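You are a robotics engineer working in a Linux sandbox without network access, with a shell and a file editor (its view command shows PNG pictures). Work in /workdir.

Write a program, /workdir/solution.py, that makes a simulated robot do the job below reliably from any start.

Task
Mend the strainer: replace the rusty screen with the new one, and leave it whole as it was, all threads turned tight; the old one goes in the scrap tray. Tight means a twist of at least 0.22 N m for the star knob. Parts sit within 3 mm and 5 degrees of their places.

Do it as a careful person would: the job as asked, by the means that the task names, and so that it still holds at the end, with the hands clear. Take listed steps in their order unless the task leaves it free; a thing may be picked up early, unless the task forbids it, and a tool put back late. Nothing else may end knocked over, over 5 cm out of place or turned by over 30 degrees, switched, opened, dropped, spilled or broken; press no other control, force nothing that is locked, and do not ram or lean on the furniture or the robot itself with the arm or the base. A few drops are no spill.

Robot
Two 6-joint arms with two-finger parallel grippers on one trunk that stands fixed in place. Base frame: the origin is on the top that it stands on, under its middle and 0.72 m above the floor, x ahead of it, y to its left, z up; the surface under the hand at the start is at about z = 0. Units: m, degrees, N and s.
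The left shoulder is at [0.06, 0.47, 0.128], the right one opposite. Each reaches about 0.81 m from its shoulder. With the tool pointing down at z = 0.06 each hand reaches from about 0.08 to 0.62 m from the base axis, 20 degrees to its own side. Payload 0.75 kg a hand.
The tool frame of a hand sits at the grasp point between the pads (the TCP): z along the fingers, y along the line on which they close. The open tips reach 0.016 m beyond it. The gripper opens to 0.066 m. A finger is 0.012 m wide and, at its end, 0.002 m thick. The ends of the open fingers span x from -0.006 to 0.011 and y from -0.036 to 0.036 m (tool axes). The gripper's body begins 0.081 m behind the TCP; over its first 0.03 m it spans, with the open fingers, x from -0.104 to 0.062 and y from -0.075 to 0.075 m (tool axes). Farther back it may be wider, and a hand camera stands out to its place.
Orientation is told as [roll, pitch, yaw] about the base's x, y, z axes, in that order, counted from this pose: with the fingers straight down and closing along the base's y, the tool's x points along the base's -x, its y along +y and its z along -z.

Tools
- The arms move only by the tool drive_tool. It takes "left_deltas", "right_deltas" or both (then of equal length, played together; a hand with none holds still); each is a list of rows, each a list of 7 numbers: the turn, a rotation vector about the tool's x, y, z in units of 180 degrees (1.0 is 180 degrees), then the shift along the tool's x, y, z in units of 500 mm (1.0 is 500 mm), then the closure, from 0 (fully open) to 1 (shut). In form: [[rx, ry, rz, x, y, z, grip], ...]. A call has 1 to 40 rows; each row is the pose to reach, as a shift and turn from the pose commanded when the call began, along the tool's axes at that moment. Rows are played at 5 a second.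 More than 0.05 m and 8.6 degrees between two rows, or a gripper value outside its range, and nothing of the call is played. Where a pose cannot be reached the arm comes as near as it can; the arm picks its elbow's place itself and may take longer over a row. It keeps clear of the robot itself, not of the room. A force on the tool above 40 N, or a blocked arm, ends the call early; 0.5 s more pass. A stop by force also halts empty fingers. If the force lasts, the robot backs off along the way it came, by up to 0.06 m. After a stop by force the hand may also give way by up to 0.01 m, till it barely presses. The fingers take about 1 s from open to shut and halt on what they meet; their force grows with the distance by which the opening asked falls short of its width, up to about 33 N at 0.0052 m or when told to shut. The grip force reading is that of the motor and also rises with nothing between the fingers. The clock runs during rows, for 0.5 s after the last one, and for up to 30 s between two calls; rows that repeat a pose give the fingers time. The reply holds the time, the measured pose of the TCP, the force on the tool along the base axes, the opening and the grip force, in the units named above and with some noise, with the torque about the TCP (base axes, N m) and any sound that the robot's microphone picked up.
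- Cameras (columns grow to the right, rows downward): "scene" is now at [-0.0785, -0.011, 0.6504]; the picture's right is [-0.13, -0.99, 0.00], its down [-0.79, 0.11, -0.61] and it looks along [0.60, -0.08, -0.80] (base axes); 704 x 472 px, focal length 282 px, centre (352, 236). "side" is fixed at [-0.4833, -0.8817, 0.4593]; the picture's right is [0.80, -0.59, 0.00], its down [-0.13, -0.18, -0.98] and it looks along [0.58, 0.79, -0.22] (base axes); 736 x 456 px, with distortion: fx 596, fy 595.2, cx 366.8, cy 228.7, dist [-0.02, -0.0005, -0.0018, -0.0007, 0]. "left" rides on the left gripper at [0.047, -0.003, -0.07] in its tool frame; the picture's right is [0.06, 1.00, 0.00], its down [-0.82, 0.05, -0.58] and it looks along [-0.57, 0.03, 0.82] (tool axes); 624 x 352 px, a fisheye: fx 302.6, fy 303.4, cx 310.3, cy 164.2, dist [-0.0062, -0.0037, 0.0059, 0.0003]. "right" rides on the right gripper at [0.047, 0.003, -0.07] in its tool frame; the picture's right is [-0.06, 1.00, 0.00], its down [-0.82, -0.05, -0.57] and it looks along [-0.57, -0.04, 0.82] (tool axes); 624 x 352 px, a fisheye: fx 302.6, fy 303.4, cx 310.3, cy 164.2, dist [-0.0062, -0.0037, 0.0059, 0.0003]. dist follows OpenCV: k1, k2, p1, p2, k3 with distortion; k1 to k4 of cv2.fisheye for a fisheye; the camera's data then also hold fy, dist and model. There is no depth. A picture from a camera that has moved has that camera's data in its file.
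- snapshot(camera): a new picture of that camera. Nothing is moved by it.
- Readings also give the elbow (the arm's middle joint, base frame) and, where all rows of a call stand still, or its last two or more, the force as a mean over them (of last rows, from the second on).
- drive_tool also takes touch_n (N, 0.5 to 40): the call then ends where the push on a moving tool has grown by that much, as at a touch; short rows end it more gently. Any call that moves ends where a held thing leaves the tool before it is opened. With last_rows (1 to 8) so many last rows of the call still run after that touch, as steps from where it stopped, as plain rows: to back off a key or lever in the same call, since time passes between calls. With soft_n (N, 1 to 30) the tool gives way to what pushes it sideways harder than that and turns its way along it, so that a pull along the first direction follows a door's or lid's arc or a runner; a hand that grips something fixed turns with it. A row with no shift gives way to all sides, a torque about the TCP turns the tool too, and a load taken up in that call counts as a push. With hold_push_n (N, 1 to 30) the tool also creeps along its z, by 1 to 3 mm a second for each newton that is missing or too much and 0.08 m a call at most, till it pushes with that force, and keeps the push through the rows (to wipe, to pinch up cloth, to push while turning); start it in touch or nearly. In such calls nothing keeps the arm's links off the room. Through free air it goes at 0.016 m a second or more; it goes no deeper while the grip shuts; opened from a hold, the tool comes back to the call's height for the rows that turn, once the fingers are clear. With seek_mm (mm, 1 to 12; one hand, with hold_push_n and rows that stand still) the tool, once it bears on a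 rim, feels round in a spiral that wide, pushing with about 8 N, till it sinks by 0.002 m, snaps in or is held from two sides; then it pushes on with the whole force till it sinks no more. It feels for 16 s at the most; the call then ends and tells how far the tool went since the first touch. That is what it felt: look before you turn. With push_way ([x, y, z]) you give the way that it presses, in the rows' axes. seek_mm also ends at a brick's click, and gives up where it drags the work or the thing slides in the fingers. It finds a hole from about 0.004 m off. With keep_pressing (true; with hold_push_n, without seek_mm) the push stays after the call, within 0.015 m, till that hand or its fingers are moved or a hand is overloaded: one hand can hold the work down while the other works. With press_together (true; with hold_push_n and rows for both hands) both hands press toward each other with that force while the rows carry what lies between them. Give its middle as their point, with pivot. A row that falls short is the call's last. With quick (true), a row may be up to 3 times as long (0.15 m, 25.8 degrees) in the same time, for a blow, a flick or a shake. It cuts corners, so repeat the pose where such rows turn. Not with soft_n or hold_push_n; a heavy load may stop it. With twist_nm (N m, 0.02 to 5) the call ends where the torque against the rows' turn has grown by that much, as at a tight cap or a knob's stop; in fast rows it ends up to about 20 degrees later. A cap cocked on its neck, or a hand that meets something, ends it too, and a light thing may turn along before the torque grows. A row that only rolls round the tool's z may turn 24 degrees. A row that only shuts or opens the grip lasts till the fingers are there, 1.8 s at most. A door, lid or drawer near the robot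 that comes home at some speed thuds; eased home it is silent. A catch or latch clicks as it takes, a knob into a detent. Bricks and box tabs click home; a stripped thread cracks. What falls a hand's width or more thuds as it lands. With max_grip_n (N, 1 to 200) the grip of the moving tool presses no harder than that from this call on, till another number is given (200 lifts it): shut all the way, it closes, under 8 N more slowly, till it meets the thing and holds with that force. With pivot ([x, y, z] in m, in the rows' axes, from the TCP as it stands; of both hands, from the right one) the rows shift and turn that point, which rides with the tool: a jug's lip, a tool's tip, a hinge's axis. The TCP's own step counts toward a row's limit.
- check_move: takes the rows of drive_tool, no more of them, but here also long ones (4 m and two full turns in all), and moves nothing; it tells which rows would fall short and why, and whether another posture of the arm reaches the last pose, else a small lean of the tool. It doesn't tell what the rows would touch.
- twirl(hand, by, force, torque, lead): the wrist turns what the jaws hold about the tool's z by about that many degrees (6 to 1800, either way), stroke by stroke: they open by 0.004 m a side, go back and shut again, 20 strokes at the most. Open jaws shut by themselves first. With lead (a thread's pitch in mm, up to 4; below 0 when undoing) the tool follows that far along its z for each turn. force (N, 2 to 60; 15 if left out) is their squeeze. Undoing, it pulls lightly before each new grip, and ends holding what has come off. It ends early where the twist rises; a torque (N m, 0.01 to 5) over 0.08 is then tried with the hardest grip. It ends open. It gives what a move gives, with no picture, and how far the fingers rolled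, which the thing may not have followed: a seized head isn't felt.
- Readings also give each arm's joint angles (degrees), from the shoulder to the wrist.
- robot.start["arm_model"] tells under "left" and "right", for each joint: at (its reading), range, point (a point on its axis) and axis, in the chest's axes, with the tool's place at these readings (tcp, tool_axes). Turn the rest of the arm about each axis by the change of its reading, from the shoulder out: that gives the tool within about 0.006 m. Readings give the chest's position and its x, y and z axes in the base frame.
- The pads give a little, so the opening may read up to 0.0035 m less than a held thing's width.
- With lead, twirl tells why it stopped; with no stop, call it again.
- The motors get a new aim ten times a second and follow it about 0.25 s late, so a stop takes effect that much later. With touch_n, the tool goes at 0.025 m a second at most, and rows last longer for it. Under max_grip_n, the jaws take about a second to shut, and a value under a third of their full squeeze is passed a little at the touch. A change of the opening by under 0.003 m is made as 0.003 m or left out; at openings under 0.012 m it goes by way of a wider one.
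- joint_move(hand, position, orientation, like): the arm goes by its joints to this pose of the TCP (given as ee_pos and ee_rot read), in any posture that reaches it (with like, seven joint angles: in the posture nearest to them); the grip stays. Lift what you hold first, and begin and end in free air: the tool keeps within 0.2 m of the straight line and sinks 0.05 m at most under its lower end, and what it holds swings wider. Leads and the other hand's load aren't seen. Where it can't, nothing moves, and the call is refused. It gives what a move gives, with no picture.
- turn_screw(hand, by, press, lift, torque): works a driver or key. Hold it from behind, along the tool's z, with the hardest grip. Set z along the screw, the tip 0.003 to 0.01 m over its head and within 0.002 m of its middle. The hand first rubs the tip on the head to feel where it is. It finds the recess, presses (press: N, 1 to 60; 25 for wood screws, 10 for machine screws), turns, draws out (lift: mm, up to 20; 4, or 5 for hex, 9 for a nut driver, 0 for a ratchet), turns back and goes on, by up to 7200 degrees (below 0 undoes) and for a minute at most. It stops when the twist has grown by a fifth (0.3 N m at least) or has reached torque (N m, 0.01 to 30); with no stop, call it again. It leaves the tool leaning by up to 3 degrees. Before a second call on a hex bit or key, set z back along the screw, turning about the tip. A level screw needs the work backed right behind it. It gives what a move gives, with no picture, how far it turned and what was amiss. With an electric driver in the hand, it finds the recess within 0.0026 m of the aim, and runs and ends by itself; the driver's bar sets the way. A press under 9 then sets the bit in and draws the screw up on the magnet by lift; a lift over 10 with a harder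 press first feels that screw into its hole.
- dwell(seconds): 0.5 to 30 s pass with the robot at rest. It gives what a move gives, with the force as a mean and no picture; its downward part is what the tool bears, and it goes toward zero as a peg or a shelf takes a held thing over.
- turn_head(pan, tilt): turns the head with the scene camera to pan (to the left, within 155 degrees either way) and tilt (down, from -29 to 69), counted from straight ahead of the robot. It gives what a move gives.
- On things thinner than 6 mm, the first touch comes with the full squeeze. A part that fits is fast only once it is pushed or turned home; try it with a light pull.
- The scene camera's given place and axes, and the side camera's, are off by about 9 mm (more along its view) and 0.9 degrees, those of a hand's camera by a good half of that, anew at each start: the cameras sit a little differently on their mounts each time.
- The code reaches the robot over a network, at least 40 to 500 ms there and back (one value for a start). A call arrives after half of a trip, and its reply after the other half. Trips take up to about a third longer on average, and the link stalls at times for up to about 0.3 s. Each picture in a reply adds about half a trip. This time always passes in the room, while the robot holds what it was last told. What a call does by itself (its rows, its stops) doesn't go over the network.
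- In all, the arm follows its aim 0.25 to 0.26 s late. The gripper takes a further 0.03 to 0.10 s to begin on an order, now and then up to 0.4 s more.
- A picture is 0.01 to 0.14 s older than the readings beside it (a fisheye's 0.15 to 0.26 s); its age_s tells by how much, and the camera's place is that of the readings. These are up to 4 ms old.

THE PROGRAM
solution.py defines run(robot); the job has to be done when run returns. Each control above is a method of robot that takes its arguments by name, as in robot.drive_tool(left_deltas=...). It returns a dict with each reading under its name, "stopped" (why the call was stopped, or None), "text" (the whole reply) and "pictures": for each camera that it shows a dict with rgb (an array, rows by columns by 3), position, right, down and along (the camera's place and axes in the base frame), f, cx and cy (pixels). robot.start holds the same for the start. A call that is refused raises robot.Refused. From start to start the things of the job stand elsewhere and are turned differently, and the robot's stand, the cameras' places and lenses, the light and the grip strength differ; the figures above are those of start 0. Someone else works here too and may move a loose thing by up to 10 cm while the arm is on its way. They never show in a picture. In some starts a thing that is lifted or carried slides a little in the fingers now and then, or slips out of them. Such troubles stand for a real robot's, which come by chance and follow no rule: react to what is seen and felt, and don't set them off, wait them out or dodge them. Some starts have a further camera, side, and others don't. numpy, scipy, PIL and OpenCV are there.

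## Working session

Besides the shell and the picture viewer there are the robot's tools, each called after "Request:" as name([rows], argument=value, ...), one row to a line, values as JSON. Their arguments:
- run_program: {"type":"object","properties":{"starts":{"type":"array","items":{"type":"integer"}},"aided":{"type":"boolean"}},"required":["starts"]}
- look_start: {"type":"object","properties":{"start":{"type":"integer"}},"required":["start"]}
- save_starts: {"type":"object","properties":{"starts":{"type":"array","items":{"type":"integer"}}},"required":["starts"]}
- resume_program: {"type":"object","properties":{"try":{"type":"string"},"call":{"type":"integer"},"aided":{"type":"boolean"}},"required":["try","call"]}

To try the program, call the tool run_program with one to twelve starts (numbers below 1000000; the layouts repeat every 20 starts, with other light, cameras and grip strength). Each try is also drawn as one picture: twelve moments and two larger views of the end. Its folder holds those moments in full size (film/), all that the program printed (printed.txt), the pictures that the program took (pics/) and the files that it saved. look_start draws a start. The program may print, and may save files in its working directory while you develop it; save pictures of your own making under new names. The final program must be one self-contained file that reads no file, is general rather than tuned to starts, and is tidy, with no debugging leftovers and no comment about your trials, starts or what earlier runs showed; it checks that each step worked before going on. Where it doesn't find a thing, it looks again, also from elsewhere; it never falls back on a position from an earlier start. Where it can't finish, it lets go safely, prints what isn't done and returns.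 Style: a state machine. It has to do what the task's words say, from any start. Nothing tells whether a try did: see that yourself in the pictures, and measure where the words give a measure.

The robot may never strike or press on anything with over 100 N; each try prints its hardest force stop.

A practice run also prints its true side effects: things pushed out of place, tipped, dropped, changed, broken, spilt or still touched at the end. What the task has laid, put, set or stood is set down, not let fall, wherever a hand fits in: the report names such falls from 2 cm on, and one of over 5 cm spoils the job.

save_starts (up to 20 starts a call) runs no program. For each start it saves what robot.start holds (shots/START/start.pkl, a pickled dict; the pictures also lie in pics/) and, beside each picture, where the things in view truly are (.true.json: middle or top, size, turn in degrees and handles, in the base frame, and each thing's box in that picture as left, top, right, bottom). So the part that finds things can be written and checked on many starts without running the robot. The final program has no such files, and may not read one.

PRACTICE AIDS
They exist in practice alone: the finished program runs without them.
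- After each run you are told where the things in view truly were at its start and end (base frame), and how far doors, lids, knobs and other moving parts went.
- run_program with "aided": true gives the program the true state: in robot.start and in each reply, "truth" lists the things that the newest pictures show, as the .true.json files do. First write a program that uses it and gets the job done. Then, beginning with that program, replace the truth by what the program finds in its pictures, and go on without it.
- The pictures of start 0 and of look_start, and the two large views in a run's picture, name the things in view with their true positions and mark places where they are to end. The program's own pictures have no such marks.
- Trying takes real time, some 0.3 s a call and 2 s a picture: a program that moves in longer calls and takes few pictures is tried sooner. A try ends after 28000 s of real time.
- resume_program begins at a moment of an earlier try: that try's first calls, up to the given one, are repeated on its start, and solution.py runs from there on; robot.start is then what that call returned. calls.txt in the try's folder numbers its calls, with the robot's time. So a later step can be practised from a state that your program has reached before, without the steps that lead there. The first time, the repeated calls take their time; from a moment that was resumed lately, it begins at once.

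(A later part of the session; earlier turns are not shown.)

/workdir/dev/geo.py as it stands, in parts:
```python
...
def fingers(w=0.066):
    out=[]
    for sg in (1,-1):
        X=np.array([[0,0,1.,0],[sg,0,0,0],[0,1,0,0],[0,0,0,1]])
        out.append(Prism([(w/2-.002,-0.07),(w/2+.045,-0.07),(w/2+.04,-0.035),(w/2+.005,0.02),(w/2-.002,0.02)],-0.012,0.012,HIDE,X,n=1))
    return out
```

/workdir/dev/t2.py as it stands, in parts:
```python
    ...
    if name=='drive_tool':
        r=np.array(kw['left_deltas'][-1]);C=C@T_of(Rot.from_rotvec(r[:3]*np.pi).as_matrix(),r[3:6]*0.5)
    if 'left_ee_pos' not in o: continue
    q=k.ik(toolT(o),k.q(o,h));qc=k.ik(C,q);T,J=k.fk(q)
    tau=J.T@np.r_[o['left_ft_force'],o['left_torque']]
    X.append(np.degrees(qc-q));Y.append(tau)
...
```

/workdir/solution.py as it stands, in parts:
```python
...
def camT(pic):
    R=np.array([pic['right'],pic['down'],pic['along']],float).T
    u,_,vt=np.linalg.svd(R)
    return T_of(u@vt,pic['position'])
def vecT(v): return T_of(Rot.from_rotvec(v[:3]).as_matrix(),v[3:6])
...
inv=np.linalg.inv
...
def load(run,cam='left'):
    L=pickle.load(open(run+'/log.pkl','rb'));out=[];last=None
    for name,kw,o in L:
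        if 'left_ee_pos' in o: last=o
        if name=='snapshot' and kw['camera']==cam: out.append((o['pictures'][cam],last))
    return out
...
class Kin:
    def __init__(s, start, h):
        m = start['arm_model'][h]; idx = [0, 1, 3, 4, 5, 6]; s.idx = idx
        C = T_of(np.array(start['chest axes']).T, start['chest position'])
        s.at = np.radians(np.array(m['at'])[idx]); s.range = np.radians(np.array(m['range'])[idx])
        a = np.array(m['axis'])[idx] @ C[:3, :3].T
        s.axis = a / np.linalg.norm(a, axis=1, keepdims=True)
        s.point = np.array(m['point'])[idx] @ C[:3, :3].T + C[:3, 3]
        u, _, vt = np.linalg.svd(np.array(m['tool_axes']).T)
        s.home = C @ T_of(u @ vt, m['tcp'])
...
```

```bash
mkdir -p /workdir/src && cd /workdir && cat > src/a_geometry.py <<'EOF'
import cv2
import numpy as np
from numpy.linalg import inv, norm
from scipy.spatial.transform import Rotation

# ---------------------------------------------------------------- poses

MM = 0.001
EYE = np.eye(4)
POINTING_DOWN = np.diag([-1.0, 1.0, -1.0])


def pose(rotation, position):
    matrix = np.eye(4)
    matrix[:3, :3], matrix[:3, 3] = rotation, position
    return matrix


def shift(x=0.0, y=0.0, z=0.0):
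    return pose(np.eye(3), [x, y, z])


def turn(axis, degrees):
    return pose(Rotation.from_euler(axis, degrees, degrees=True).as_matrix(), np.zeros(3))


def from_vector(vector):
    """The pose of a rotation vector followed by a position."""
    return pose(Rotation.from_rotvec(vector[:3]).as_matrix(), vector[3:])


def to_vector(matrix):
    return np.r_[Rotation.from_matrix(matrix[:3, :3]).as_rotvec(), matrix[:3, 3]]


def from_axes(axes, position):
    u, _, vt = np.linalg.svd(np.array(axes, float).T)
    return pose(u @ vt, position)


def apply(matrix, points):
    return np.asarray(points) @ matrix[:3, :3].T + matrix[:3, 3]


def above(position, yaw):
    """A tool pose with the fingers straight down."""
    return shift(*position) @ turn("z", yaw) @ pose(POINTING_DOWN, np.zeros(3))


def raised(matrix, height):
    return shift(z=height) @ matrix


def heading(matrix):
    """The yaw of a part or a tool in degrees, read from its y axis."""
    return np.degrees(np.arctan2(-matrix[0, 1], matrix[1, 1]))


def lean(matrix):
    """The angle in degrees between a pose's z axis and straight up."""
    return np.degrees(np.arccos(np.clip(matrix[2, 2], -1, 1)))


def wrap(angle, period=360.0):
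    return (angle + period / 2) % period - period / 2


def between(start, end, share):
    swing = Rotation.from_matrix(start[:3, :3].T @ end[:3, :3]).as_rotvec()
    return pose(start[:3, :3] @ Rotation.from_rotvec(swing * share).as_matrix(),
                start[:3, 3] + share * (end[:3, 3] - start[:3, 3]))


def sigmas(degrees, millimetres):
    return np.r_[np.radians(np.broadcast_to(degrees, 3)), np.broadcast_to(millimetres, 3) * MM]


def jacobian(function, size):
    base = function(np.zeros(size))
    return base, np.stack([(function(step) - base) / 1e-6 for step in 1e-6 * np.eye(size)], -1)


EOF
cat > src/b_solids.py <<'EOF'
# ---------------------------------------------------------------- solids

# How a surface looks. No edge next to a VAGUE surface is used.
GREY, BLUE, WARM, DARK, VAGUE = range(5)


def line(start, end, count):
    """Points along a segment, and its direction at each."""
    start, end = np.asarray(start, float), np.asarray(end, float)
    share = (np.arange(count)[:, None] + 0.5) / count
    return start + share * (end - start), np.tile((end - start) / norm(end - start), (count, 1))


def joined(pieces):
    return tuple(np.concatenate(column) for column in zip(*pieces))


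class Prism:
    """A convex outline (anticlockwise, mm) drawn out along z."""

    def __init__(self, outline, low, high, look, place=EYE, density=4):
        self.look, self.place = look, place
        corners, low, high = np.asarray(outline) * MM, low * MM, high * MM
        following = np.roll(corners, -1, 0)
        outward = (following - corners)[:, ::-1] * [1, -1]
        self.normals = np.vstack([np.c_[outward, np.zeros(len(corners))], [0, 0, 1], [0, 0, -1]])
        self.offsets = np.r_[(outward * corners).sum(1), high, -low]
        self.samples = joined([piece for a, b in zip(corners, following) for piece in (
            line([*a, low], [*b, low], density), line([*a, high], [*b, high], density),
            line([*a, low], [*a, high], max(1, density // 3)))])

    def edges(self, eye):
        return self.samples

    def hit(self, eye, rays):
        slope = rays @ self.normals.T
        reach = (self.offsets - self.normals @ eye) / np.where(slope == 0, 1e-15, slope)
        near, far = np.where(slope < 0, reach, 0).max(1), np.where(slope >= 0, reach, np.inf).min(1)
        return np.where(near < far, near, np.inf)


class Tube:
    """A cylinder along z (mm), hollow where it has a bore."""

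    def __init__(self, radius, low, high, look, place=EYE, bore=0.0, density=32):
        self.radius, self.low, self.high, self.bore = radius * MM, low * MM, high * MM, bore * MM
        self.look, self.place, self.density = look, place, density
        angle = (np.arange(density) + 0.5) * 2 * np.pi / density
        circle = np.c_[np.cos(angle), np.sin(angle), 0 * angle]
        self.rims = [(circle * r + [0, 0, z], np.cross([0, 0, 1], circle))
                     for r in (self.radius, self.bore) if r for z in (self.low, self.high)]

    def edges(self, eye):
        spread = np.arccos(self.radius / max(self.radius, norm(eye[:2])))
        flanks = [self.radius * np.array([np.cos(angle), np.sin(angle)])
                  for angle in np.arctan2(eye[1], eye[0]) + np.array([-spread, spread])]
        return joined(self.rims + [line([*xy, self.low], [*xy, self.high], max(2, self.density // 4))
                                   for xy in flanks])

    def hit(self, eye, rays):
        a, b = (rays[:, :2] ** 2).sum(1) + 1e-15, rays[:, :2] @ eye[:2]

        def span(radius):
            root = np.sqrt(np.maximum(b * b - a * (eye[:2] @ eye[:2] - radius ** 2), 0))
            return (-b - root) / a, (-b + root) / a

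        rise = np.where(rays[:, 2] == 0, 1e-15, rays[:, 2])
        low, high = (self.low - eye[2]) / rise, (self.high - eye[2]) / rise
        enter, leave = span(self.radius)
        near = np.maximum(np.maximum(np.minimum(low, high), enter), 0)
        far = np.minimum(np.maximum(low, high), leave)
        if self.bore:
            enter, leave = span(self.bore)
            near = np.where((near > enter) & (near < leave), leave, near)
        return np.where(near < far, near, np.inf)


def rectangle(x, y, y_low=None):
    y_low = -y if y_low is None else y_low
    return [(-x, y_low), (x, y_low), (x, y), (-x, y)]


def hexagon(radius):
    return [(radius * np.cos(angle), radius * np.sin(angle)) for angle in np.arange(6) * np.pi / 3]


def placed(solids, where=EYE):
    return [(solid, where @ solid.place) for solid in solids]


def cast(scene, eye, rays):
    """The distance to, and the look of, what each ray meets first."""
    depth, look = np.full(len(rays), np.inf), np.full(len(rays), GREY)
    for solid, where in scene:
        reach = solid.hit((eye - where[:3, 3]) @ where[:3, :3], rays @ where[:3, :3])
        look[reach < depth] = solid.look
        depth = np.minimum(depth, reach)
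    return depth, look


def edge_samples(scene, eye):
    pieces = []
    for solid, where in scene:
        points, directions = solid.edges((eye - where[:3, 3]) @ where[:3, :3])
        pieces.append((apply(where, points), directions @ where[:3, :3].T))
    return joined(pieces)


EOF
cat > src/c_parts.py <<'EOF'
# ---------------------------------------------------------------- the strainer and its parts

STUD_Y = 0.056


def strainer_body():
    solids = [Prism(rectangle(44.2, 58.9), 0.5, 10.3, BLUE, density=20), Tube(25, 10, 45, BLUE, density=4),
              Tube(39.7, 44.7, 62.4, BLUE, bore=34, density=72), Tube(35, 44.7, 55, BLUE, density=4),
              Tube(34.5, 55, 62.5, VAGUE, density=4)]
    for side in (turn("z", 0), turn("z", 180)):
        pipe = side @ shift(z=0.0302) @ turn("x", -90)
        solids += [Prism(hexagon(7.15), 10.3, 13.9, GREY, side @ shift(x, 0.048), 2) for x in (-0.0338, 0.0338)]
        solids += [Tube(18.15, 20, 62, BLUE, pipe), Tube(13.5, 62, 112, GREY, pipe),
                   Prism(hexagon(20.85), 85.15, 104.6, WARM, pipe, 6),
                   Prism(rectangle(10.9, 67, 36), 43, 54.8, BLUE, side, 6),
                   Tube(8.5, 54.8, 93, VAGUE, side @ shift(y=STUD_Y), density=4),
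                   Tube(4.5, 93, 124, VAGUE, side @ shift(y=STUD_Y), density=4)]
    return solids


BODY = strainer_body()
COVER = [Tube(33.5, 0, 10.5, VAGUE, density=4), Tube(22.5, 10, 37, VAGUE, density=4)]
BAR = [Prism(rectangle(13, 72.5), -0.5, 14.5, VAGUE, density=1)]
KNOB = [Tube(6.28, 10, 23, WARM, density=20), Tube(12, 0, 22.8, GREY, density=4), Tube(19, 0, 22.5, VAGUE, density=4)]


def finger_edges(width):
    """Points on the fingers' outline in the tool frame, with directions that keep the finger on one side."""
    pieces = []
    for side in (-1, 1):
        near, far, root, corner, back = (np.array([x, side * (width / 2 / MM + y), z]) * MM for x, y, z in (
            (4.87, 0, 16), (-1.19, 0, 16), (-15.51, 3.92, -25), (8.68, 2.08, 16), (13.99, 13.2, -10)))
        for a, b, count in ((back, corner, 16), (near, far, 8), (far, root, 24)):
            points, directions = line(a + (b - a) / 10, b - (b - a) / 10, count)
            pieces.append((points, directions * side))
    return joined(pieces)


EOF
cat > src/d_vision.py <<'EOF'
# ---------------------------------------------------------------- pictures

HUE_OF_LOOK = np.array([0.0, 0.3, -0.45, 0.0, 0.0])


class View:
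    """A picture with its lens and its camera's pose."""

    def __init__(self, picture, camera):
        self.camera, self.rgb = camera, picture["rgb"]
        self.focal = np.array([picture["f"], picture.get("fy", picture["f"])])
        self.centre = np.array([picture["cx"], picture["cy"]])
        self.fisheye = np.r_[picture["dist"][::-1], 1] if picture.get("model") == "fisheye" else None
        self.blocked = np.zeros(self.rgb.shape[:2], np.uint8)
        image = cv2.GaussianBlur(self.rgb.astype(np.float32), (0, 0), 0.6) + 3
        lit = image[::4, ::4].reshape(-1, 3)
        lit = lit[(lit[:, 1] >= np.percentile(lit[:, 1], 45)) & (lit[:, 2] >= 0.85 * lit[:, 0])]
        self.image = image / np.median(lit / lit[:, 1:2], axis=0).astype(np.float32)

    def project(self, points, camera=None):
        camera = self.camera if camera is None else camera
        local = (np.asarray(points) - camera[:3, 3]) @ camera[:3, :3]
        if self.fisheye is None:
            return self.centre + self.focal * local[..., :2] / np.maximum(local[..., 2:], 1e-3)
        radius = norm(local[..., :2], axis=-1, keepdims=True) + 1e-12
        angle = np.arctan2(radius, local[..., 2:])
        return self.centre + self.focal * local[..., :2] / radius * angle * np.polyval(self.fisheye, angle ** 2)

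    def rays(self, pixels):
        flat = (np.asarray(pixels, float) - self.centre) / self.focal
        radius = norm(flat, axis=-1, keepdims=True) + 1e-12
        angle = np.arctan(radius)
        if self.fisheye is not None:
            for _ in range(5):
                angle = radius / np.polyval(self.fisheye, angle ** 2)
        return np.concatenate([flat / radius * np.sin(angle), np.cos(angle)], -1) @ self.camera[:3, :3].T

    def at_height(self, pixels, height):
        rays, eye = self.rays(pixels), self.camera[:3, 3]
        return eye + rays * (height - eye[2]) / np.minimum(rays[..., 2:], -1e-3)

    def shows(self, pixels, margin=4):
        rows, columns = self.blocked.shape
        inside = ((pixels > margin) & (pixels < np.array([columns, rows]) - 1 - margin)).all(-1)
        index = np.where(inside[..., None], pixels, 0).round().astype(int)
        return inside & (self.blocked[index[..., 1], index[..., 0]] == 0)

    def sample(self, pixels):
        pixels = pixels.astype(np.float32)
        return cv2.remap(self.image, pixels[..., 0], pixels[..., 1], cv2.INTER_LINEAR,
                         borderMode=cv2.BORDER_REPLICATE)

    def block_fingers(self, tool, width):
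        for side in (-1, 1):
            for hull in ([(-1.5, 0, 16.3), (9, 0, 16.3), (9, 2.3, 16.3), (-27, 7, -58), (16, 18, -18), (16, 0, -18)],
                         [(-27, 7, -58), (16, 0, -18), (24, 0, -45), (28, 45, -30), (-20, 80, -60), (18, 45, -15)]):
                corners = np.array([(x, side * (width / 2 / MM + y), z) for x, y, z in hull]) * MM
                dense = np.vstack([line(a, b, 8)[0] for i, a in enumerate(corners) for b in corners[:i]] + [corners])
                pixels = self.project(apply(tool, dense)).round().astype(np.int32)
                cv2.fillConvexPoly(self.blocked, cv2.convexHull(pixels), 1)
        self.blocked = cv2.dilate(self.blocked, np.ones((7, 7), np.uint8))

    def normals(self, points, directions):
        pixels = self.project(points)
        along = self.project(points + 1e-4 * directions) - pixels
        return pixels, along[:, ::-1] * [-1, 1] / (norm(along, axis=1, keepdims=True) + 1e-12)

    def outline(self, target, scene):
        """The target's edge points that can be seen between two different looks."""
        eye, scene = self.camera[:3, 3], target + scene
        points, directions = edge_samples(target, eye)
        keep = np.flatnonzero(self.shows(self.project(points)))
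        distance = norm(points[keep] - eye, axis=1)
        keep = keep[cast(scene, eye, (points[keep] - eye) / distance[:, None])[0] > distance - MM]
        points = points[keep]
        pixels, normals = self.normals(points, directions[keep])
        probes = pixels + np.array([-2, -0.15, 0.15, 2])[:, None, None] * normals
        a, b, c, d = cast(scene, eye, self.rays(probes.reshape(-1, 2)))[1].reshape(4, -1)
        keep = (a == b) & (c == d) & (b != c) & (b != VAGUE) & (c != VAGUE)
        return points[keep], pixels[keep], normals[keep], b[keep], c[keep]

    def find_edges(self, pixels, normals, before, after, reach):
        """How far along each normal the look turns from before to after, and where it does at all."""
        side = 4
        steps, rows = np.arange(-reach - 2, reach + 2.01, 0.5), np.arange(len(pixels))
        colour = self.sample(pixels[:, None] + steps[:, None] * normals[:, None])
        light, hue = colour[..., 0] + colour[..., 2], hue_of(colour)
        first, second = HUE_OF_LOOK[before][:, None], HUE_OF_LOOK[after][:, None]
        by_hue, brighter = first != second, np.where(before == DARK, 1, -1)[:, None]
        signal = np.where(by_hue, (hue - first) / np.where(by_hue, second - first, 1), np.log(light) * brighter)
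        low, high = signal[:, :-2 * side], signal[:, 2 * side:]
        misfit = (0.7 * np.maximum(0, low - 0.3) + 0.7 * np.maximum(0, 0.6 - high)
                  + np.maximum(0, -0.4 - low) * (first == 0) + np.maximum(0, high - 1.4) * (second == 0))
        score = np.where(by_hue, np.minimum(high, 1.2) - np.maximum(low, -0.2) - misfit, np.minimum(high - low, 1))
        steep = np.minimum(signal[:, side + 1:1 - side] - signal[:, side - 1:-1 - side], 0.6)
        best = np.argmax(score + 0.5 * steep - 0.25 * np.abs(steps[side:-side]) / reach, axis=1)
        window = rows[:, None], best[:, None] + np.arange(2 * side + 1)
        hue, light = hue[window], light[window]
        ends = light[:, [0, -1]]
        half_hue = (hue[:, [0, -1]] * ends).sum(1, keepdims=True) / ends.sum(1, keepdims=True)
        level = np.where(by_hue, (hue - half_hue) * np.sign(second - first),
                         (light - ends.mean(1, keepdims=True)) * brighter)
        crossing = (level[:, :-1] <= 0) & (level[:, 1:] > 0)
        at = np.argmax(crossing * (10 - np.abs(np.arange(2 * side) - side + 0.5)), axis=1)
        found = crossing[rows, at] & (score[rows, best] > np.where(by_hue[:, 0], 0.3, 0.15))
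        share = level[rows, at] / np.where(found, level[rows, at] - level[rows, at + 1], 1)
        return steps[best + at] + 0.5 * share, found


def hue_of(colour):
    """Blue against warm, whatever the shading."""
    return (colour[..., 2] - colour[..., 0]) / (colour[..., 2] + colour[..., 0])


class Fit:
    """A pose fitted to edges: what the edges tell of it, and how many of them agree."""

    def __init__(self, where, information=None, agreeing=0, expected=0):
        self.where, self.information = where, np.zeros((6, 6)) if information is None else information
        self.agreeing, self.share = agreeing, agreeing / max(expected, 1)


def fit_pose(start, edges_at, moved, spread, reaches, prior=None):
    """Fit a pose to a picture's edges.

    edges_at(pose) gives the view and its outline; moved(view, pose, points, step) gives the pixels
    to which a small step of the pose takes the outline's points. The prior holds with that spread.
    """
    where, prior, result = start, start if prior is None else prior, Fit(start)
    stiffness = np.diag(1 / spread ** 2)
    for reach in reaches:
        view, (points, pixels, normals, before, after) = edges_at(where)
        if len(points) < 6:
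            return Fit(where)
        offsets, found = view.find_edges(pixels, normals, before, after, reach)
        _, slopes = jacobian(lambda step: (moved(view, where, points, step) * normals).sum(1), 6)
        step, scale = np.zeros(6), reach / 2
        for _ in range(3):
            weights = found / (1 + ((offsets - slopes @ step) / scale) ** 2) / max(0.5, reach / 4) ** 2
            information = slopes.T @ (slopes * weights[:, None])
            step = np.linalg.solve(information + stiffness,
                                   slopes.T @ (weights * offsets) + stiffness @ to_vector(inv(where) @ prior))
            scale = max(0.4, scale * 0.6)
        where = where @ from_vector(step)
        result = Fit(where, information, int((found & (np.abs(offsets - slopes @ step) < 0.8)).sum()), len(points))
    return result


def camera_moved(view, camera, points, step):
    return view.project(points, camera @ from_vector(step))


def part_moved(view, where, points, step):
    return view.project(apply(where @ from_vector(step) @ inv(where), points))


def fit_camera(view, target, scene, spread, reaches, prior=None):
    def edges_at(camera):
        view.camera = camera
        return view, view.outline(target, scene)

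    fit = fit_pose(view.camera, edges_at, camera_moved, spread, reaches, prior)
    view.camera = fit.where
    return fit


def fit_part(view, solids, start, scene, spread, reaches, prior=None):
    return fit_pose(start, lambda where: (view, view.outline(placed(solids, where), scene)),
                    part_moved, spread, reaches, prior)


def fit_mount(view, width, told):
    """The hand camera's pose in the tool frame, from the outline of the fingers."""
    points, directions = finger_edges(width)

    def edges_at(mount):
        view.camera = mount
        return view, (points, *view.normals(points, directions),
                      np.full(len(points), DARK), np.full(len(points), GREY))

    guesses = np.stack(np.meshgrid(*(np.arange(-r, r + 0.1, s) for r, s in ((11, 1), (11, 1), (22, 2)))), -1)
    guesses = guesses.reshape(-1, 3) * MM
    _, (_, _, normals, _, _) = edges_at(told)
    pixels = view.project(points[::2] - (guesses @ told[:3, :3].T)[:, None])
    inside, outside = (np.log(view.sample(pixels + s * normals[::2])[..., 1]) for s in (-2.5, 2.5))
    start = told @ shift(*guesses[np.argmax(np.clip(outside - inside, -0.2, 0.5).mean(1))])
    return fit_pose(start, edges_at, camera_moved, sigmas(0.5, 6), (6, 4, 3, 2, 2), told)


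def hue_match(view, scene, search):
    """The shift in pixels at which the scene's blue and warm surfaces best match the picture, and how well."""
    rows, columns = view.blocked.shape
    grid = np.stack(np.meshgrid(np.arange(1.5, columns - 2, 4), np.arange(1.5, rows - 2, 4)), -1)
    look = cast(scene, view.camera[:3, 3], view.rays(grid.reshape(-1, 2)))[1].reshape(grid.shape[:2])
    model = np.sign(HUE_OF_LOOK[look]).astype(np.float32)
    hue = hue_of(view.image)
    seen = (np.clip((hue - 0.12) / 0.1, 0, 1) - np.clip((-hue - 0.2) / 0.15, 0, 1)) * (view.blocked == 0)
    seen = cv2.resize(seen.astype(np.float32), model.shape[::-1], interpolation=cv2.INTER_AREA)
    pad = search // 4
    score = cv2.matchTemplate(cv2.copyMakeBorder(seen, pad, pad, pad, pad, cv2.BORDER_CONSTANT), model, cv2.TM_CCORR)
    _, best, _, at = cv2.minMaxLoc(score)
    return 4.0 * (np.array(at) - pad), best / max(1.0, np.abs(model).sum())


def aim_roughly(view, scene, landmark, search):
    """Turn a view's camera so that the scene falls roughly where the picture has it."""
    pixel = view.project(landmark)
    expected, seen = view.rays(pixel), view.rays(pixel + hue_match(view, scene, search)[0])
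    view.camera = pose(Rotation.from_rotvec(np.cross(seen, expected)).as_matrix() @ view.camera[:3, :3],
                       view.camera[:3, 3])


EOF
cat > src/e_arm.py <<'EOF'
# ---------------------------------------------------------------- the arms

OPEN_WIDTH = 0.066
JOINTS = [0, 1, 3, 4, 5, 6]
DEAD_BAND = np.radians([0.1, 0.7, 0.4, 0.12, 0.22, 0.1])


class Trouble(Exception):
    """A step has not worked."""


def camera_pose(picture):
    return from_axes([picture["right"], picture["down"], picture["along"]], picture["position"])


class Chain:
    """The kinematics of one arm, as its readings tell them."""

    def __init__(self, start, side):
        model, chest = start["arm_model"][side], from_axes(start["chest axes"], start["chest position"])
        self.zero, self.limits = (np.radians(np.array(model[key])[JOINTS]) for key in ("at", "range"))
        axes = np.array(model["axis"])[JOINTS] @ chest[:3, :3].T
        self.axes, self.pivots = axes / norm(axes, axis=1, keepdims=True), apply(chest, model["point"])[JOINTS]
        self.home = chest @ from_axes(model["tool_axes"], model["tcp"])

    def forward(self, joints):
        """The tool's pose, and the place and axis of each joint."""
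        where, pivots, axes = EYE, np.zeros((6, 3)), np.zeros((6, 3))
        for i, rotation in enumerate(Rotation.from_rotvec(self.axes * (joints - self.zero)[:, None]).as_matrix()):
            pivots[i], axes[i] = apply(where, self.pivots[i]), where[:3, :3] @ self.axes[i]
            where = where @ pose(rotation, self.pivots[i] - rotation @ self.pivots[i])
        return where @ self.home, pivots, axes

    def inverse(self, target, joints):
        """The joints that reach a pose, starting from the given ones, or None."""
        for _ in range(30):
            where, pivots, axes = self.forward(joints)
            error = np.r_[target[:3, 3] - where[:3, 3],
                          Rotation.from_matrix(target[:3, :3] @ where[:3, :3].T).as_rotvec()]
            if np.abs(error).max() < 1e-5:
                return joints
            slopes = np.vstack([np.cross(axes, where[:3, 3] - pivots).T, axes.T])
            step = np.linalg.solve(slopes.T @ slopes + 1e-6 * np.eye(6), slopes.T @ error)
            joints = joints + step * min(1.0, 0.4 / np.abs(step).max())
        return None


class Arm:
    """One arm, moved in the strainer's frame.

    Its true pose differs from its readings by joint offsets, the place of its base and the mount of its
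    camera. These are fitted to every picture that it takes of the strainer.
    """

    SPREAD = np.r_[np.radians([1, 1, 1.5, 3, 3, 3]), sigmas([0.2, 0.2, 2], [15, 15, 4]), sigmas(0.5, 6)]

    def __init__(self, robot, side, base):
        self.robot, self.side, self.chain = robot, side, Chain(robot.start, side)
        self.base_guess, self.errors, self.nudge, self.sightings = base, np.zeros(18), EYE, []
        self.closure, self.mount_fit = 0.0, None
        self.read(robot.start)
        self.told_mount = inv(self.read_pose) @ camera_pose(robot.start["pictures"][side])

    def read(self, reply):
        self.reply, self.width = reply, reply[f"{self.side}_width"]
        rotation = Rotation.from_euler("xyz", reply[f"{self.side}_ee_rot"], degrees=True).as_matrix()
        self.read_pose = pose(rotation @ POINTING_DOWN, reply[f"{self.side}_ee_pos"])
        self.joints = np.radians(np.array(reply[f"{self.side}_joint angles"])[JOINTS])
        self.take_pose(self.read_pose)
        return reply

    def take_pose(self, read_pose):
        joints = self.chain.inverse(read_pose, self.joints)
        self.joints = self.joints if joints is None else joints

    # -- calibration

    def base(self, errors):
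        return self.base_guess @ from_vector(errors[6:12])

    def model_tool(self, joints, errors):
        return self.base(errors) @ self.chain.forward(joints + errors[:6])[0]

    def model_mount(self, errors):
        return self.told_mount @ from_vector(errors[12:])

    @property
    def tool(self):
        return self.nudge @ self.model_tool(self.joints, self.errors)

    @property
    def mount(self):
        return self.model_mount(self.errors)

    def joints_for(self, target, seed):
        joints = self.chain.inverse(inv(self.nudge @ self.base(self.errors)) @ target, seed + self.errors[:6])
        return None if joints is None else joints - self.errors[:6]

    def calibrate(self):
        def whitener(fit, noise):
            covariance = inv(fit.information + 1e-3 * np.eye(6)) * 4 + np.diag(noise ** 2)
            return np.linalg.cholesky(inv(covariance)).T

        seen = [(joints, inv(fit.where), whitener(fit, sigmas(0.05, 0.25))) for joints, fit in self.sightings[-24:]]
        mounted = whitener(self.mount_fit, sigmas(0.02, 0.05))

        def misfit(step):
            errors = self.errors + step
            mount = self.model_mount(errors)
            return np.concatenate([errors / self.SPREAD, mounted @ to_vector(inv(self.mount_fit.where) @ mount)] + [
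                white @ to_vector(back @ self.model_tool(joints, errors) @ mount) for joints, back, white in seen])

        for _ in range(3 if len(seen) < 4 else 1):
            residuals, slopes = jacobian(misfit, 18)
            self.errors = self.errors - np.linalg.lstsq(slopes, residuals, rcond=None)[0]

    def look(self):
        picture = self.robot.snapshot(camera=self.side)["pictures"][self.side]
        self.take_pose(camera_pose(picture) @ inv(self.told_mount))
        if self.mount_fit is None:
            fit = fit_mount(View(picture, EYE), self.width, self.told_mount)
            if fit.share < 0.6:
                raise Trouble("the fingers are not clear in the hand's picture")
            self.mount_fit = fit
            self.calibrate()
        view = View(picture, self.tool @ self.mount)
        view.block_fingers(self.tool, self.width)
        return view

    def sight(self, view, target, scene):
        """Correct the arm's pose by the strainer in a view. False where too little of it is seen."""
        expected = view.camera
        if len(self.sightings) < 2:
            aim_roughly(view, target + scene, [0, 0, 0.04], 64)
            fit = fit_camera(view, target, scene, sigmas(4, 15), (16, 12, 12, 8, 8, 6, 4, 3, 2, 2), expected)
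        else:
            fit = fit_camera(view, target, scene, sigmas(1, 3), (8, 5, 3, 2, 2))
        if fit.agreeing < 30 or fit.share < 0.6:
            view.camera = expected
            return False
        self.sightings.append((self.joints, fit))
        self.calibrate()
        modelled = self.model_tool(self.joints, self.errors) @ self.mount
        stiffness = np.diag(1 / sigmas(0.15, 0.6) ** 2)
        step = np.linalg.solve(fit.information + stiffness, fit.information @ to_vector(inv(modelled) @ fit.where))
        view.camera = modelled @ from_vector(step)
        self.nudge = view.camera @ inv(modelled)
        return True

    # -- motion

    def plan(self, targets, stride=0.03, swing=7.0):
        """The joints along straight lines through the targets."""
        path, here = [self.joints], self.tool
        for target in targets:
            change = to_vector(inv(here) @ target)
            count = int(np.ceil(max(norm(change[3:]) / stride, np.degrees(norm(change[:3])) / swing, 1e-6)))
            for i in range(1, count + 1):
                joints = self.joints_for(between(here, target, i / count), path[-1])
                if joints is None or (np.abs(joints - self.chain.limits.mean(1)) > np.ptp(self.chain.limits, axis=1) / 2).any():
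                    raise Trouble(f"the {self.side} arm cannot reach")
                path.append(joints)
            here = target
        return path[1:]

    def play(self, path, **options):
        """Run through joint positions, leading each joint by its friction and easing that off at the end."""
        back, rows, previous, lead = inv(self.chain.forward(self.joints)[0]), [], self.joints, np.zeros(6)
        for joints in path:
            lead = np.clip(lead + (joints - previous) / np.radians(0.06), -1, 1)
            rows.append(joints + lead * DEAD_BAND)
            previous = joints
        rows += [rows[-1]] * 3 + [previous]
        return self.drive([back @ self.chain.forward(joints)[0] for joints in rows], **options)

    def drive(self, steps, **options):
        rows = [[*map(float, to_vector(step) / np.repeat([np.pi, 0.5], 3)), self.closure] for step in steps]
        return self.read(self.robot.drive_tool(**{f"{self.side}_deltas": rows}, **options))

    def move(self, *targets, stride=0.03, swing=7.0):
        path = self.plan(targets, stride, swing)
        for i in range(0, len(path), 22):
            if self.play(path[i:i + 22])["stopped"]:
                raise Trouble(f"the {self.side} arm was stopped: {self.reply['stopped']}")

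    def off(self, target):
        return self.tool[:3, 3] - target[:3, 3]

    def settle(self, target, within=0.0005):
        """Move to a pose in free air and correct until the tool rests on it."""
        for _ in range(7):
            self.move(target)
            off = self.off(target)
            if norm(off * [1, 1, 0.5]) < within and norm(to_vector(inv(target) @ self.tool)[:3]) < 0.012:
                break
        return norm(off[:2])

    def set_opening(self, width, **options):
        self.closure = float(np.clip(1 - width / OPEN_WIDTH, 0, 1))
        return self.drive([EYE] * 3, **options)


EOF
cat > dev/hook.py <<'EOF'
# ---- dev hook
import pickle
np.set_printoptions(precision=2, suppress=True, linewidth=200)
class Logged:
    def __init__(s, robot): s._r = robot; s.start = robot.start; s.Refused = robot.Refused; s.log = [('start', {}, robot.start)]
    def __getattr__(s, name):
        def f(**kw):
            out = getattr(s._r, name)(**kw); s.log.append((name, kw, out)); return out
        return f
    def save(s): pickle.dump(s.log, open('log.pkl', 'wb'))
def show(a, tag=''):
    l = a.reply; h = a.side; T = a.tool
    print(tag, 't', l['clock'], 'p', (T[:3, 3] * 1000).round(1), 'tilt', np.degrees(T[:2, 2]).round(1), 'yaw', round(heading(T), 1), 'F', l[h + '_ft_force'], 'T', l[h + '_torque'], 'w', l[h + '_width'], l[h + '_gripper_force'], l['stopped'] or '')
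def extra(reply):
    skip = ('left_', 'right_', 'chest', 'head', 'clock', 'left j', 'right j')
    return ' | '.join(x for x in reply['text'].split('\n') if not x.startswith(skip))
def truth(reply, name):
    return [t for t in reply.get('truth', {}).get('things', []) if t['name'] == name] if isinstance(reply.get('truth'), dict) else [t for t in reply.get('truth', []) if t['name'] == name]
EOF
cat > dev/e5.py <<'EOF'
def run(robot):
    robot = Logged(robot)
    try:
        c = truth(robot.start, 'strainer cover')[0]['centre']
        a = Arm(robot, 'left', shift(-c[0] + 0.005, -c[1] - 0.005))
        knobs = [k for y in (-STUD_Y, STUD_Y) for k in placed(KNOB, shift(0, y, 0.107))]
        rest = placed(COVER, shift(z=0.056)) + placed(BAR, shift(z=0.093))
        for p, yaw in (((-0.03, 0.0, 0.22), 0), ((0, 0.08, 0.2), -90), ((0.03, 0, 0.19), -150), ((-0.02, -0.03, 0.18), -30), ((0, 0.056, 0.165), -60), ((0, -0.056, 0.165), -120)):
            a.move(above(p, yaw)); show(a, 'moved')
            v = a.look(); before = a.tool
            ok = a.sight(v, placed(BODY) + knobs, rest)
            print(ok, a.sightings[-1][1].agreeing, round(a.sightings[-1][1].share, 2), 'corr', to_vector(inv(before) @ a.tool) * np.repeat([57.3, 1000], 3), 'nudge', (a.tool - a.model_tool(a.joints, a.errors))[:3, 3] * 1000)
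            for i in range(4):
                a.move(above(p, yaw)); print('   ', a.off(above(p, yaw)) * 1000, np.degrees(to_vector(inv(above(p, yaw)) @ a.tool)[:3]))
            for dz in (-0.006, -0.012):
                T = raised(above(p, yaw), dz); a.move(T, stride=0.003); print('   down', a.off(T) * 1000, np.degrees(to_vector(inv(T) @ a.tool)[:3]))
        print(a.mount_fit.share, np.degrees(a.errors[:9]), a.errors[9:12] * 1000, np.degrees(a.errors[12:15]), a.errors[15:] * 1000)
    finally:
        robot.save()
EOF
cat > mk.sh <<'EOF'
#!/bin/bash
# usage: mk.sh [experiment.py]
cd /workdir
if [ -n "$1" ]; then cat src/[a-z]_*.py dev/hook.py $1 > solution.py; else cat src/[a-z]_*.py > solution.py; fi
cat src/[a-z]_*.py dev/hook.py > dev/lib.py
python3 -c "import ast;ast.parse(open('solution.py').read())"
EOF
chmod +x mk.sh; ./mk.sh dev/e5.py; python3 -c "
import pickle
L=pickle.load(open('runs/002_start7/log.pkl','rb'));print(str(L[1][2]['truth'])[:300])"
```

```text
[{'name': 'new screen', 'centre': [0.081, 0.118, 0.034], 'size': [0.035, 0.035, 0.067], 'yaw': -120.0, 'tilt': 0, 'foot_top_z': [0.0, 0.067]}, {'name': 'strainer cover', 'centre': [0.2, 0.1, 0.075], 'size': [0.064, 0.064, 0.037], 'yaw': -90.0, 'tilt': 0, 'foot_top_z': [0.056, 0.093]}, {'name': 'clam
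```

Request:
run_program(starts=[2], aided=true)

```text
start 2: the program ran to its end; ended at 87 s after 48 calls; force stops 0; side effects: none; picture: runs/006_start2/film.png
truly, at the start (base frame, m): new screen middle [0.237, 0.174, 0.034], turned 94.0 degrees; strainer cover middle [0.1, 0.1, 0.075], turned -90.0 degrees; clamp bar middle [0.1, 0.1, 0.1], turned -90.0 degrees; star knob middle [0.1, 0.156, 0.118], turned -90.0 degrees; star knob middle [0.1, 0.044, 0.118], turned -90.0 degrees; scrap tray top [0.19, -0.125, 0.004], turned -90.0 degrees; leaflet middle [0.415, 0.122, 0.133], turned -78.0 degrees; burner cap middle [0.06, -0.26, 0.009], turned -102.0 degrees
truly, at the end (base frame, m): new screen middle [0.237, 0.174, 0.034], turned 94.0 degrees; strainer cover middle [0.1, 0.1, 0.075], turned -90.0 degrees; clamp bar middle [0.1, 0.1, 0.1], turned -90.0 degrees; star knob middle [0.1, 0.156, 0.118], turned -90.0 degrees; star knob middle [0.1, 0.044, 0.118], turned -90.0 degrees; scrap tray top [0.19, -0.125, 0.004], turned -90.0 degrees; scrap tray middle [0.19, -0.125, 0.015], turned -90.0 degrees; leaflet middle [0.415, 0.122, 0.133], turned -78.0 degrees; burner cap middle [0.06, -0.26, 0.009], turned -102.0 degrees
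22 -0.36 -1.13] [ 0.11  0.22 -0.08]
moved t 19.2 p [  1.9  79.7 200.7] tilt [0.  0.1] yaw -90.2 F [0.9, -7.6, 4.0] T [0.21, 0.07, 0.0] w 0.066 0.0 
True 198 0.92 corr [ 0.14  0.27 -0.08 -1.45  0.67  0.49] nudge [-0.03 -0.31 -0.06]
    [-0.96 -0.44 -0.02] [0.11 0.13 0.08]
    [-0.08  1.06 -0.45] [ 0.02 -0.17  0.09]
    [-0.28  0.59  1.86] [ 0.12 -0.07 -0.02]
    [ 0.34 -0.94 -0.51] [-0.29  0.01 -0.02]
   down [-0.38 -0.68  0.26] [ 0.23 -0.17  0.1 ]
   down [-0.16  0.55 -0.63] [-0.19  0.01  0.01]
moved t 33.3 p [ 30.4   1.7 190.4] tilt [-0.   0.2] yaw -149.7 F [-0.4, 4.7, -3.1] T [-0.05, 0.0, 0.01] w 0.066 0.0 
True 145 0.94 corr [-0.    0.07 -0.05 -0.63 -0.59  0.27] nudge [-0.28  0.09 -0.24]
    [ 0.46 -1.23  0.34] [ 0.25 -0.27  0.13]
    [ 1.07 -0.65 -1.94] [0.13 0.13 0.13]
    [-0.8   0.06 -1.84] [0.32 0.14 0.13]
    [-0.61 -0.43 -0.26] [-0.07  0.02 -0.07]
   down [-0.51 -0.36  1.03] [-0.17  0.02 -0.06]
   down [-0.73  0.81  1.12] [ 0.04 -0.28 -0.04]
moved t 49.3 p [-19.2 -29.5 181.9] tilt [ 0.3 -0.2] yaw -30.2 F [-0.7, 5.7, -4.2] T [-0.11, -0.08, 0.01] w 0.066 0.1 
True 109 0.93 corr [ 0.    0.1   0.02 -0.76  0.46 -0.24] nudge [ 0.26  0.1  -0.05]
    [-0.16 -0.05 -0.26] [ 0.2   0.04 -0.14]
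    [-0.25 -1.16  0.07] [-0.1   0.02  0.05]
    [-0.06 -1.16 -0.94] [ 0.   -0.07  0.06]
    [-0.15  0.93 -3.42] [-0.41  0.11  0.06]
   down [ 0.33 -0.17  1.76] [-0.    0.03 -0.24]
   down [ 0.41 -0.29  1.54] [ 0.21 -0.15  0.18]
moved t 62.3 p [ -0.9  56.9 164.7] tilt [-0.  0.] yaw -59.8 F [1.2, -5.1, 0.5] T [-0.01, 0.08, -0.01] w 0.066 0.0 
True 126 0.93 corr [-0.05 -0.04  0.02 -0.08 -0.41 -0.17] nudge [-0.03 -0.06  0.11]
    [-0.16 -0.1   0.17] [ 0.38 -0.05  0.36]
    [ 0.37 -0.01  0.4 ] [-0.12 -0.19 -0.25]
    [0.14 0.   0.28] [ 0.27  0.03 -0.15]
    [0.37 0.09 0.2 ] [-0.12 -0.19  0.05]
   down [-0.55  0.47 -0.01] [0.17 0.13 0.16]
   down [ 0.45 -1.38  0.54] [-0.33  0.01  0.07]
moved t 76.5 p [ -0.1 -56.1 164.6] tilt [-0.2  0.1] yaw -119.8 F [-0.3, -1.4, 1.7] T [0.21, 0.06, -0.04] w 0.066 0.1 
True 68 1.0 corr [ 0.07  0.01  0.13 -0.55 -0.34 -0.09] nudge [-0.27 -0.27  0.03]
    [-0.18 -0.67  0.19] [0.08 0.04 0.01]
    [ 0.22  1.12 -3.5 ] [0.17 0.25 0.02]
    [ 0.32 -1.07  1.08] [-0.22 -0.07  0.01]
    [-0.48  0.43 -0.82] [ 0.18  0.05 -0.08]
   down [-0.2  -0.19  1.27] [-0.   -0.16  0.43]
   down [-0.21  1.18  1.07] [-0.02 -0.07 -0.16]
0.9791666666666666 [ 0.14 -0.56  0.27 -0.73  0.99  2.9  -0.02  0.1  -0.24] [-1.85  2.31 -0.66] [-0.03 -0.12 -0.33] [-3.78 -3.4  -4.63]
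```

```bash
cd /workdir; head -c 2200 $(ls -d runs/* | tail -1)/printed.txt
```

```text
moved t 4.2 p [-29.6  -0.8 214.7] tilt [0.6 1. ] yaw 0.0 F [0.4, 3.3, -1.0] T [-0.19, 0.06, -0.02] w 0.066 0.1 
True 164 0.91 corr [-0.36 -0.69 -2.41 -1.1   7.92 -1.21] nudge [-0.  0.  0.]
    [-1.03  1.07 -0.42] [ 0.32 -0.28  0.1 ]
    [0.06 0.51 0.69] [-0.29  0.11  0.09]
    [ 0.28 -0.79  0.18] [0.11 0.12 0.09]
    [ 0.46  0.51 -0.91] [-0.29  0.11  0.1 ]
   down [ 0.69 -0.61  0.1 ] [ 0.13 -0.29 -0.39]
   down [-1.22 -0.36 -1.13] [ 0.11  0.22 -0.08]
moved t 19.2 p [  1.9  79.7 200.7] tilt [0.  0.1] yaw -90.2 F [0.9, -7.6, 4.0] T [0.21, 0.07, 0.0] w 0.066 0.0 
True 198 0.92 corr [ 0.14  0.27 -0.08 -1.45  0.67  0.49] nudge [-0.03 -0.31 -0.06]
    [-0.96 -0.44 -0.02] [0.11 0.13 0.08]
    [-0.08  1.06 -0.45] [ 0.02 -0.17  0.09]
    [-0.28  0.59  1.86] [ 0.12 -0.07 -0.02]
    [ 0.34 -0.94 -0.51] [-0.29  0.01 -0.02]
   down [-0.38 -0.68  0.26] [ 0.23 -0.17  0.1 ]
   down [-0.16  0.55 -0.63] [-0.19  0.01  0.01]
moved t 33.3 p [ 30.4   1.7 190.4] tilt [-0.   0.2] yaw -149.7 F [-0.4, 4.7, -3.1] T [-0.05, 0.0, 0.01] w 0.066 0.0 
True 145 0.94 corr [-0.    0.07 -0.05 -0.63 -0.59  0.27] nudge [-0.28  0.09 -0.24]
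    [ 0.46 -1.23  0.34] [ 0.25 -0.27  0.13]
    [ 1.07 -0.65 -1.94] [0.13 0.13 0.13]
    [-0.8   0.06 -1.84] [0.32 0.14 0.13]
    [-0.61 -0.43 -0.26] [-0.07  0.02 -0.07]
   down [-0.51 -0.36  1.03] [-0.17  0.02 -0.06]
   down [-0.73  0.81  1.12] [ 0.04 -0.28 -0.04]
moved t 49.3 p [-19.2 -29.5 181.9] tilt [ 0.3 -0.2] yaw -30.2 F [-0.7, 5.7, -4.2] T [-0.11, -0.08, 0.01] w 0.066 0.1 
True 109 0.93 corr [ 0.    0.1   0.02 -0.76  0.46 -0.24] nudge [ 0.26  0.1  -0.05]
    [-0.16 -0.05 -0.26] [ 0.2   0.04 -0.14]
    [-0.25 -1.16  0.07] [-0.1   0.02  0.05]
    [-0.06 -1.16 -0.94] [ 0.   -0.07  0.06]
    [-0.15  0.93 -3.42] [-0.41  0.11  0.06]
   down [ 0.33 -0.17  1.76] [-0.    0.03 -0.24]
   down [ 0.41 -0.29  1.54] [ 0.21 -0.15  0.18]
moved t 62.3 p [ -0.9  56.9 164.7] tilt [-0.  0.] yaw -59.8 F [1.2, -5.1, 0.5] T [-0.01, 0.08, -0.01] w 0.066 0.0 
True 126 0.93 corr [-0.05 -0.04  0.02 -0.08 -0.41 -0.17] nudge [-0.03 -0.06  0.11]
    [-0.16 -0.1   0.17] [ 0.38 -0.05  0.36]
    [ 0.37 -0.01  0.4 ] [-0.12 -0.19 -0.25]
    [0.14 0.   0.28] [ 0.27  0.03 -0.15]
    [0.37 0.09 
```

```bash
cd /workdir/dev; cat > t11.py <<'EOF'
from lib import *
import sys
L=pickle.load(open(sys.argv[1]+'/log.pkl','rb'))
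class R: start=L[0][2]
a=Arm(R,'left',EYE);C=a.read_pose.copy();q=a.joints
for name,kw,o in L[1:int(sys.argv[2])]:
    if name!='drive_tool':
        if name=='snapshot':
            a.take_pose(camera_pose(o['pictures']['left'])@inv(a.told_mount));print('snap',np.degrees(a.joints-q)[:5])
        continue
    rows=np.array(kw['left_deltas']);Cs=[C@from_vector(r[:6]*np.repeat([np.pi,.5],3)) for r in rows[[-2,-1]]]
    q0=a.joints;a.read(o);q=a.joints;qs=[a.chain.inverse(c,q) for c in Cs];C=Cs[-1]
    print(len(rows),'moved',np.degrees(q-q0)[:5],'peak-q',np.degrees(qs[0]-q)[:5],'end-q',np.degrees(qs[1]-q)[:5],o['left_ft_force'])
EOF
python3 t11.py ../runs/006_start2 34
```

```text
18 moved [ 80.62  22.33 -10.27  -0.43 -11.54] peak-q [-0.17 -0.15 -0.38  0.5  -0.38] end-q [-0.27 -0.85  0.02  0.61 -0.16] [0.4, 3.3, -1.0]
snap [-0.05  0.05 -0.03  0.04  0.05]
5 moved [-0.11 -0.04 -0.67  1.01 -1.03] peak-q [-0.63  0.24 -0.97  0.98  0.08] end-q [-0.54 -0.46 -0.56  0.86  0.3 ] [-0.8, 0.5, -1.5]
5 moved [-0.36  0.53 -0.86  0.37  0.96] peak-q [-0.56  0.14 -0.72  0.88  0.08] end-q [-0.47 -0.56 -0.31  0.76 -0.14] [-0.1, 4.8, -2.4]
5 moved [-0.04 -0.01  0.12  0.03 -0.5 ] peak-q [-0.27 -1.34  0.23  0.52 -0.32] end-q [-0.36 -0.64 -0.18  0.64 -0.1 ] [-1.8, 0.4, -1.8]
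5 moved [-0.02  0.02  0.18 -0.03  0.2 ] peak-q [-0.14 -1.45  0.18  0.42 -0.07] end-q [-0.24 -0.75 -0.22  0.54 -0.24] [-0.7, -0.8, -0.5]
6 moved [ 0.18 -0.04  1.01 -0.38 -1.39] peak-q [-0.18 -1.48  0.24  0.7  -0.36] end-q [-0.28 -0.77 -0.17  0.82 -0.13] [1.0, 2.3, -2.9]
7 moved [ 0.02  0.03  1.34  0.5  -1.34] peak-q [-0.41 -0.46  0.01  0.72 -0.03] end-q [-0.34 -0.78 -0.38  0.6   0.19] [0.7, 1.6, -2.2]
17 moved [ -6.78 -14.19  16.99  -0.32  -2.6 ] peak-q [-0.31 -1.53  0.33  0.65 -0.28] end-q [-0.19 -0.83 -0.07  0.76 -0.05] [0.9, -7.6, 4.0]
snap [ 0.06 -0.08  0.08 -0.12  0.04]
5 moved [ 0.58 -0.38  0.41  0.15 -0.28] peak-q [-0.29 -1.61  0.39  0.9  -0.45] end-q [-0.39 -0.91 -0.01  0.78 -0.23] [1.5, -6.9, 2.5]
5 moved [-0.18 -0.45  0.52 -0.05 -0.38] peak-q [-0.46 -1.3   0.02  0.63 -0.2 ] end-q [-0.35 -0.6  -0.39  0.74  0.02] [1.4, -4.9, 1.7]
5 moved [-0.    0.11 -0.55  0.08  0.55] peak-q [-0.22  0.28 -0.62  0.52 -0.06] end-q [-0.3  -0.41 -0.21  0.61 -0.29] [-0.2, 3.0, -2.2]
5 moved [ 0.2   0.37  0.1  -0.42 -0.44] peak-q [-0.36  0.11  0.25  0.78 -0.37] end-q [-0.45 -0.59 -0.14  0.9  -0.16] [0.7, 1.1, -1.9]
6 moved [-0.23 -0.02  1.03  0.54 -1.12] peak-q [-0.46 -1.12  0.33  0.78 -0.29] end-q [-0.36 -0.61 -0.07  0.66 -0.07] [0.3, -2.3, 1.8]
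7 moved [ 0.22  0.04  1.29 -0.43 -1.2 ] peak-q [-0.37  0.19  0.11  0.72 -0.16] end-q [-0.49 -0.52 -0.29  0.85  0.06] [-0.4, -1.2, 0.5]
13 moved [ -3.29  15.47 -17.82   0.16   2.55] peak-q [-0.41  0.37 -0.84  0.99  0.07] end-q [-0.32 -0.33 -0.44  0.87 -0.15] [-0.4, 4.7, -3.1]
snap [ 0.04 -0.18  0.27 -0.12 -0.24]
5 moved [-0.29  0.7  -0.97  0.51  0.31] peak-q [-0.23  0.22 -0.64  0.78 -0.14] end-q [-0.14 -0.48 -0.24  0.66 -0.2 ] [-1.2, 5.5, -3.0]
5 moved [ 0.11 -0.03  0.47 -0.42 -0.43] peak-q [ 0.06 -1.49  0.18  0.62 -0.3 ] end-q [-0.04 -0.79 -0.23  0.74 -0.07] [0.5, -1.0, -0.1]
5 moved [ 0.23 -0.07  0.07  0.06  0.19] peak-q [-0.08 -1.73 -0.22  0.87  0.09] end-q [-0.17 -1.02 -0.29  0.76 -0.13] [0.2, 2.6, -4.1]
5 moved [-0.   -0.21 -0.04 -0.02 -0.16] peak-q [-0.42 -1.75 -0.69  0.85 -0.23] end-q [-0.3  -1.05 -0.3   0.81 -0.02] [0.1, -0.5, -2.2]
6 moved [-0.    0.03  0.86 -0.03 -0.99] peak-q [-0.5  -0.27  0.19  0.98 -0.26] end-q [-0.42 -0.97 -0.2   0.88 -0.04] [0.9, -5.5, 1.0]
7 moved [-0.19 -0.    1.14  0.35 -1.04] peak-q [-0.43 -0.03  0.11  0.73 -0.36] end-q [-0.35 -0.73 -0.29  0.61 -0.14] [-0.1, -0.4, -0.3]
22 moved [ 7.96  4.55 -6.41 -0.51  1.73] peak-q [-0.2   0.19 -0.75  0.62  0.05] end-q [-0.31 -0.51 -0.34  0.75 -0.17] [-0.7, 5.7, -4.2]
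snap [0.01 0.07 0.01 0.01 0.  ]
5 moved [ 0.07  0.09  0.24  0.34 -0.41] peak-q [-0.16  0.21 -0.13  0.71 -0.16] end-q [-0.27 -0.5  -0.51  0.59  0.05] [0.3, 7.9, -4.0]
5 moved [ 0.1   0.37 -0.55 -0.17  0.44] peak-q [-0.25 -0.08 -0.53  0.5   0.07] end-q [-0.33 -0.78 -0.12  0.63 -0.16] [-0.1, 2.0, -1.3]
5 moved [-0.02 -0.07  0.28 -0.02 -0.36] peak-q [-0.48 -1.7   0.4   0.76 -0.24] end-q [-0.38 -1.   -0.01  0.69 -0.01] [0.2, -7.0, 3.0]
5 moved [ 0.03 -0.04  0.54 -0.06 -0.05] peak-q [-0.54 -1.87 -0.04  0.93  0.4 ] end-q [-0.46 -1.17 -0.44  0.81  0.18] [-0.2, -1.3, -3.5]
5 moved [-0.14 -0.02  0.19  0.15 -0.55] peak-q [-0.5  -1.41  0.3   0.92 -0.39] end-q [-0.4  -1.17 -0.1   0.79 -0.17] [0.4, -0.3, -1.6]
7 moved [ 0.01  0.02  1.18 -0.04 -1.47] peak-q [-0.22 -0.3   0.37  0.76 -0.37] end-q [-0.33 -1.01 -0.02  0.82 -0.15] [-0.4, -7.3, 3.3]
9 moved [ -4.08 -15.41  19.55   0.04  -3.82] peak-q [-0.66 -1.52  0.25  0.89 -0.4 ] end-q [-0.55 -0.82 -0.15  0.88 -0.18] [1.2, -5.1, 0.5]
```

```bash
cd /workdir; cat > dev/e6.py <<'EOF'
def run(robot):
    robot = Logged(robot)
    try:
        a = Arm(robot, 'left', EYE)
        T = above((0.2, 0.1, 0.22), -60)
        a.move(T); a.move(T)
        def sh(tag): print(tag, (a.read_pose[:3,3]*1000).round(1), np.degrees(a.joints), a.reply['left_ft_force'], a.reply['left_torque'])
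        for i in range(4): a.read(robot.dwell(seconds=0.5)); sh('dw')
        for n in (1, 1, 1, 1, 1, 1, 8, 8, 8, 8): a.drive([EYE] * n); sh(f'z{n}')
        for i in range(3): a.read(robot.dwell(seconds=0.5)); sh('dw')
        for i in range(8): a.drive([shift(x=0.01 * (-1) ** i)] * 4); sh('pm')
    finally:
        robot.save()
EOF
./mk.sh dev/e6.py
```

```text
(no output)
```

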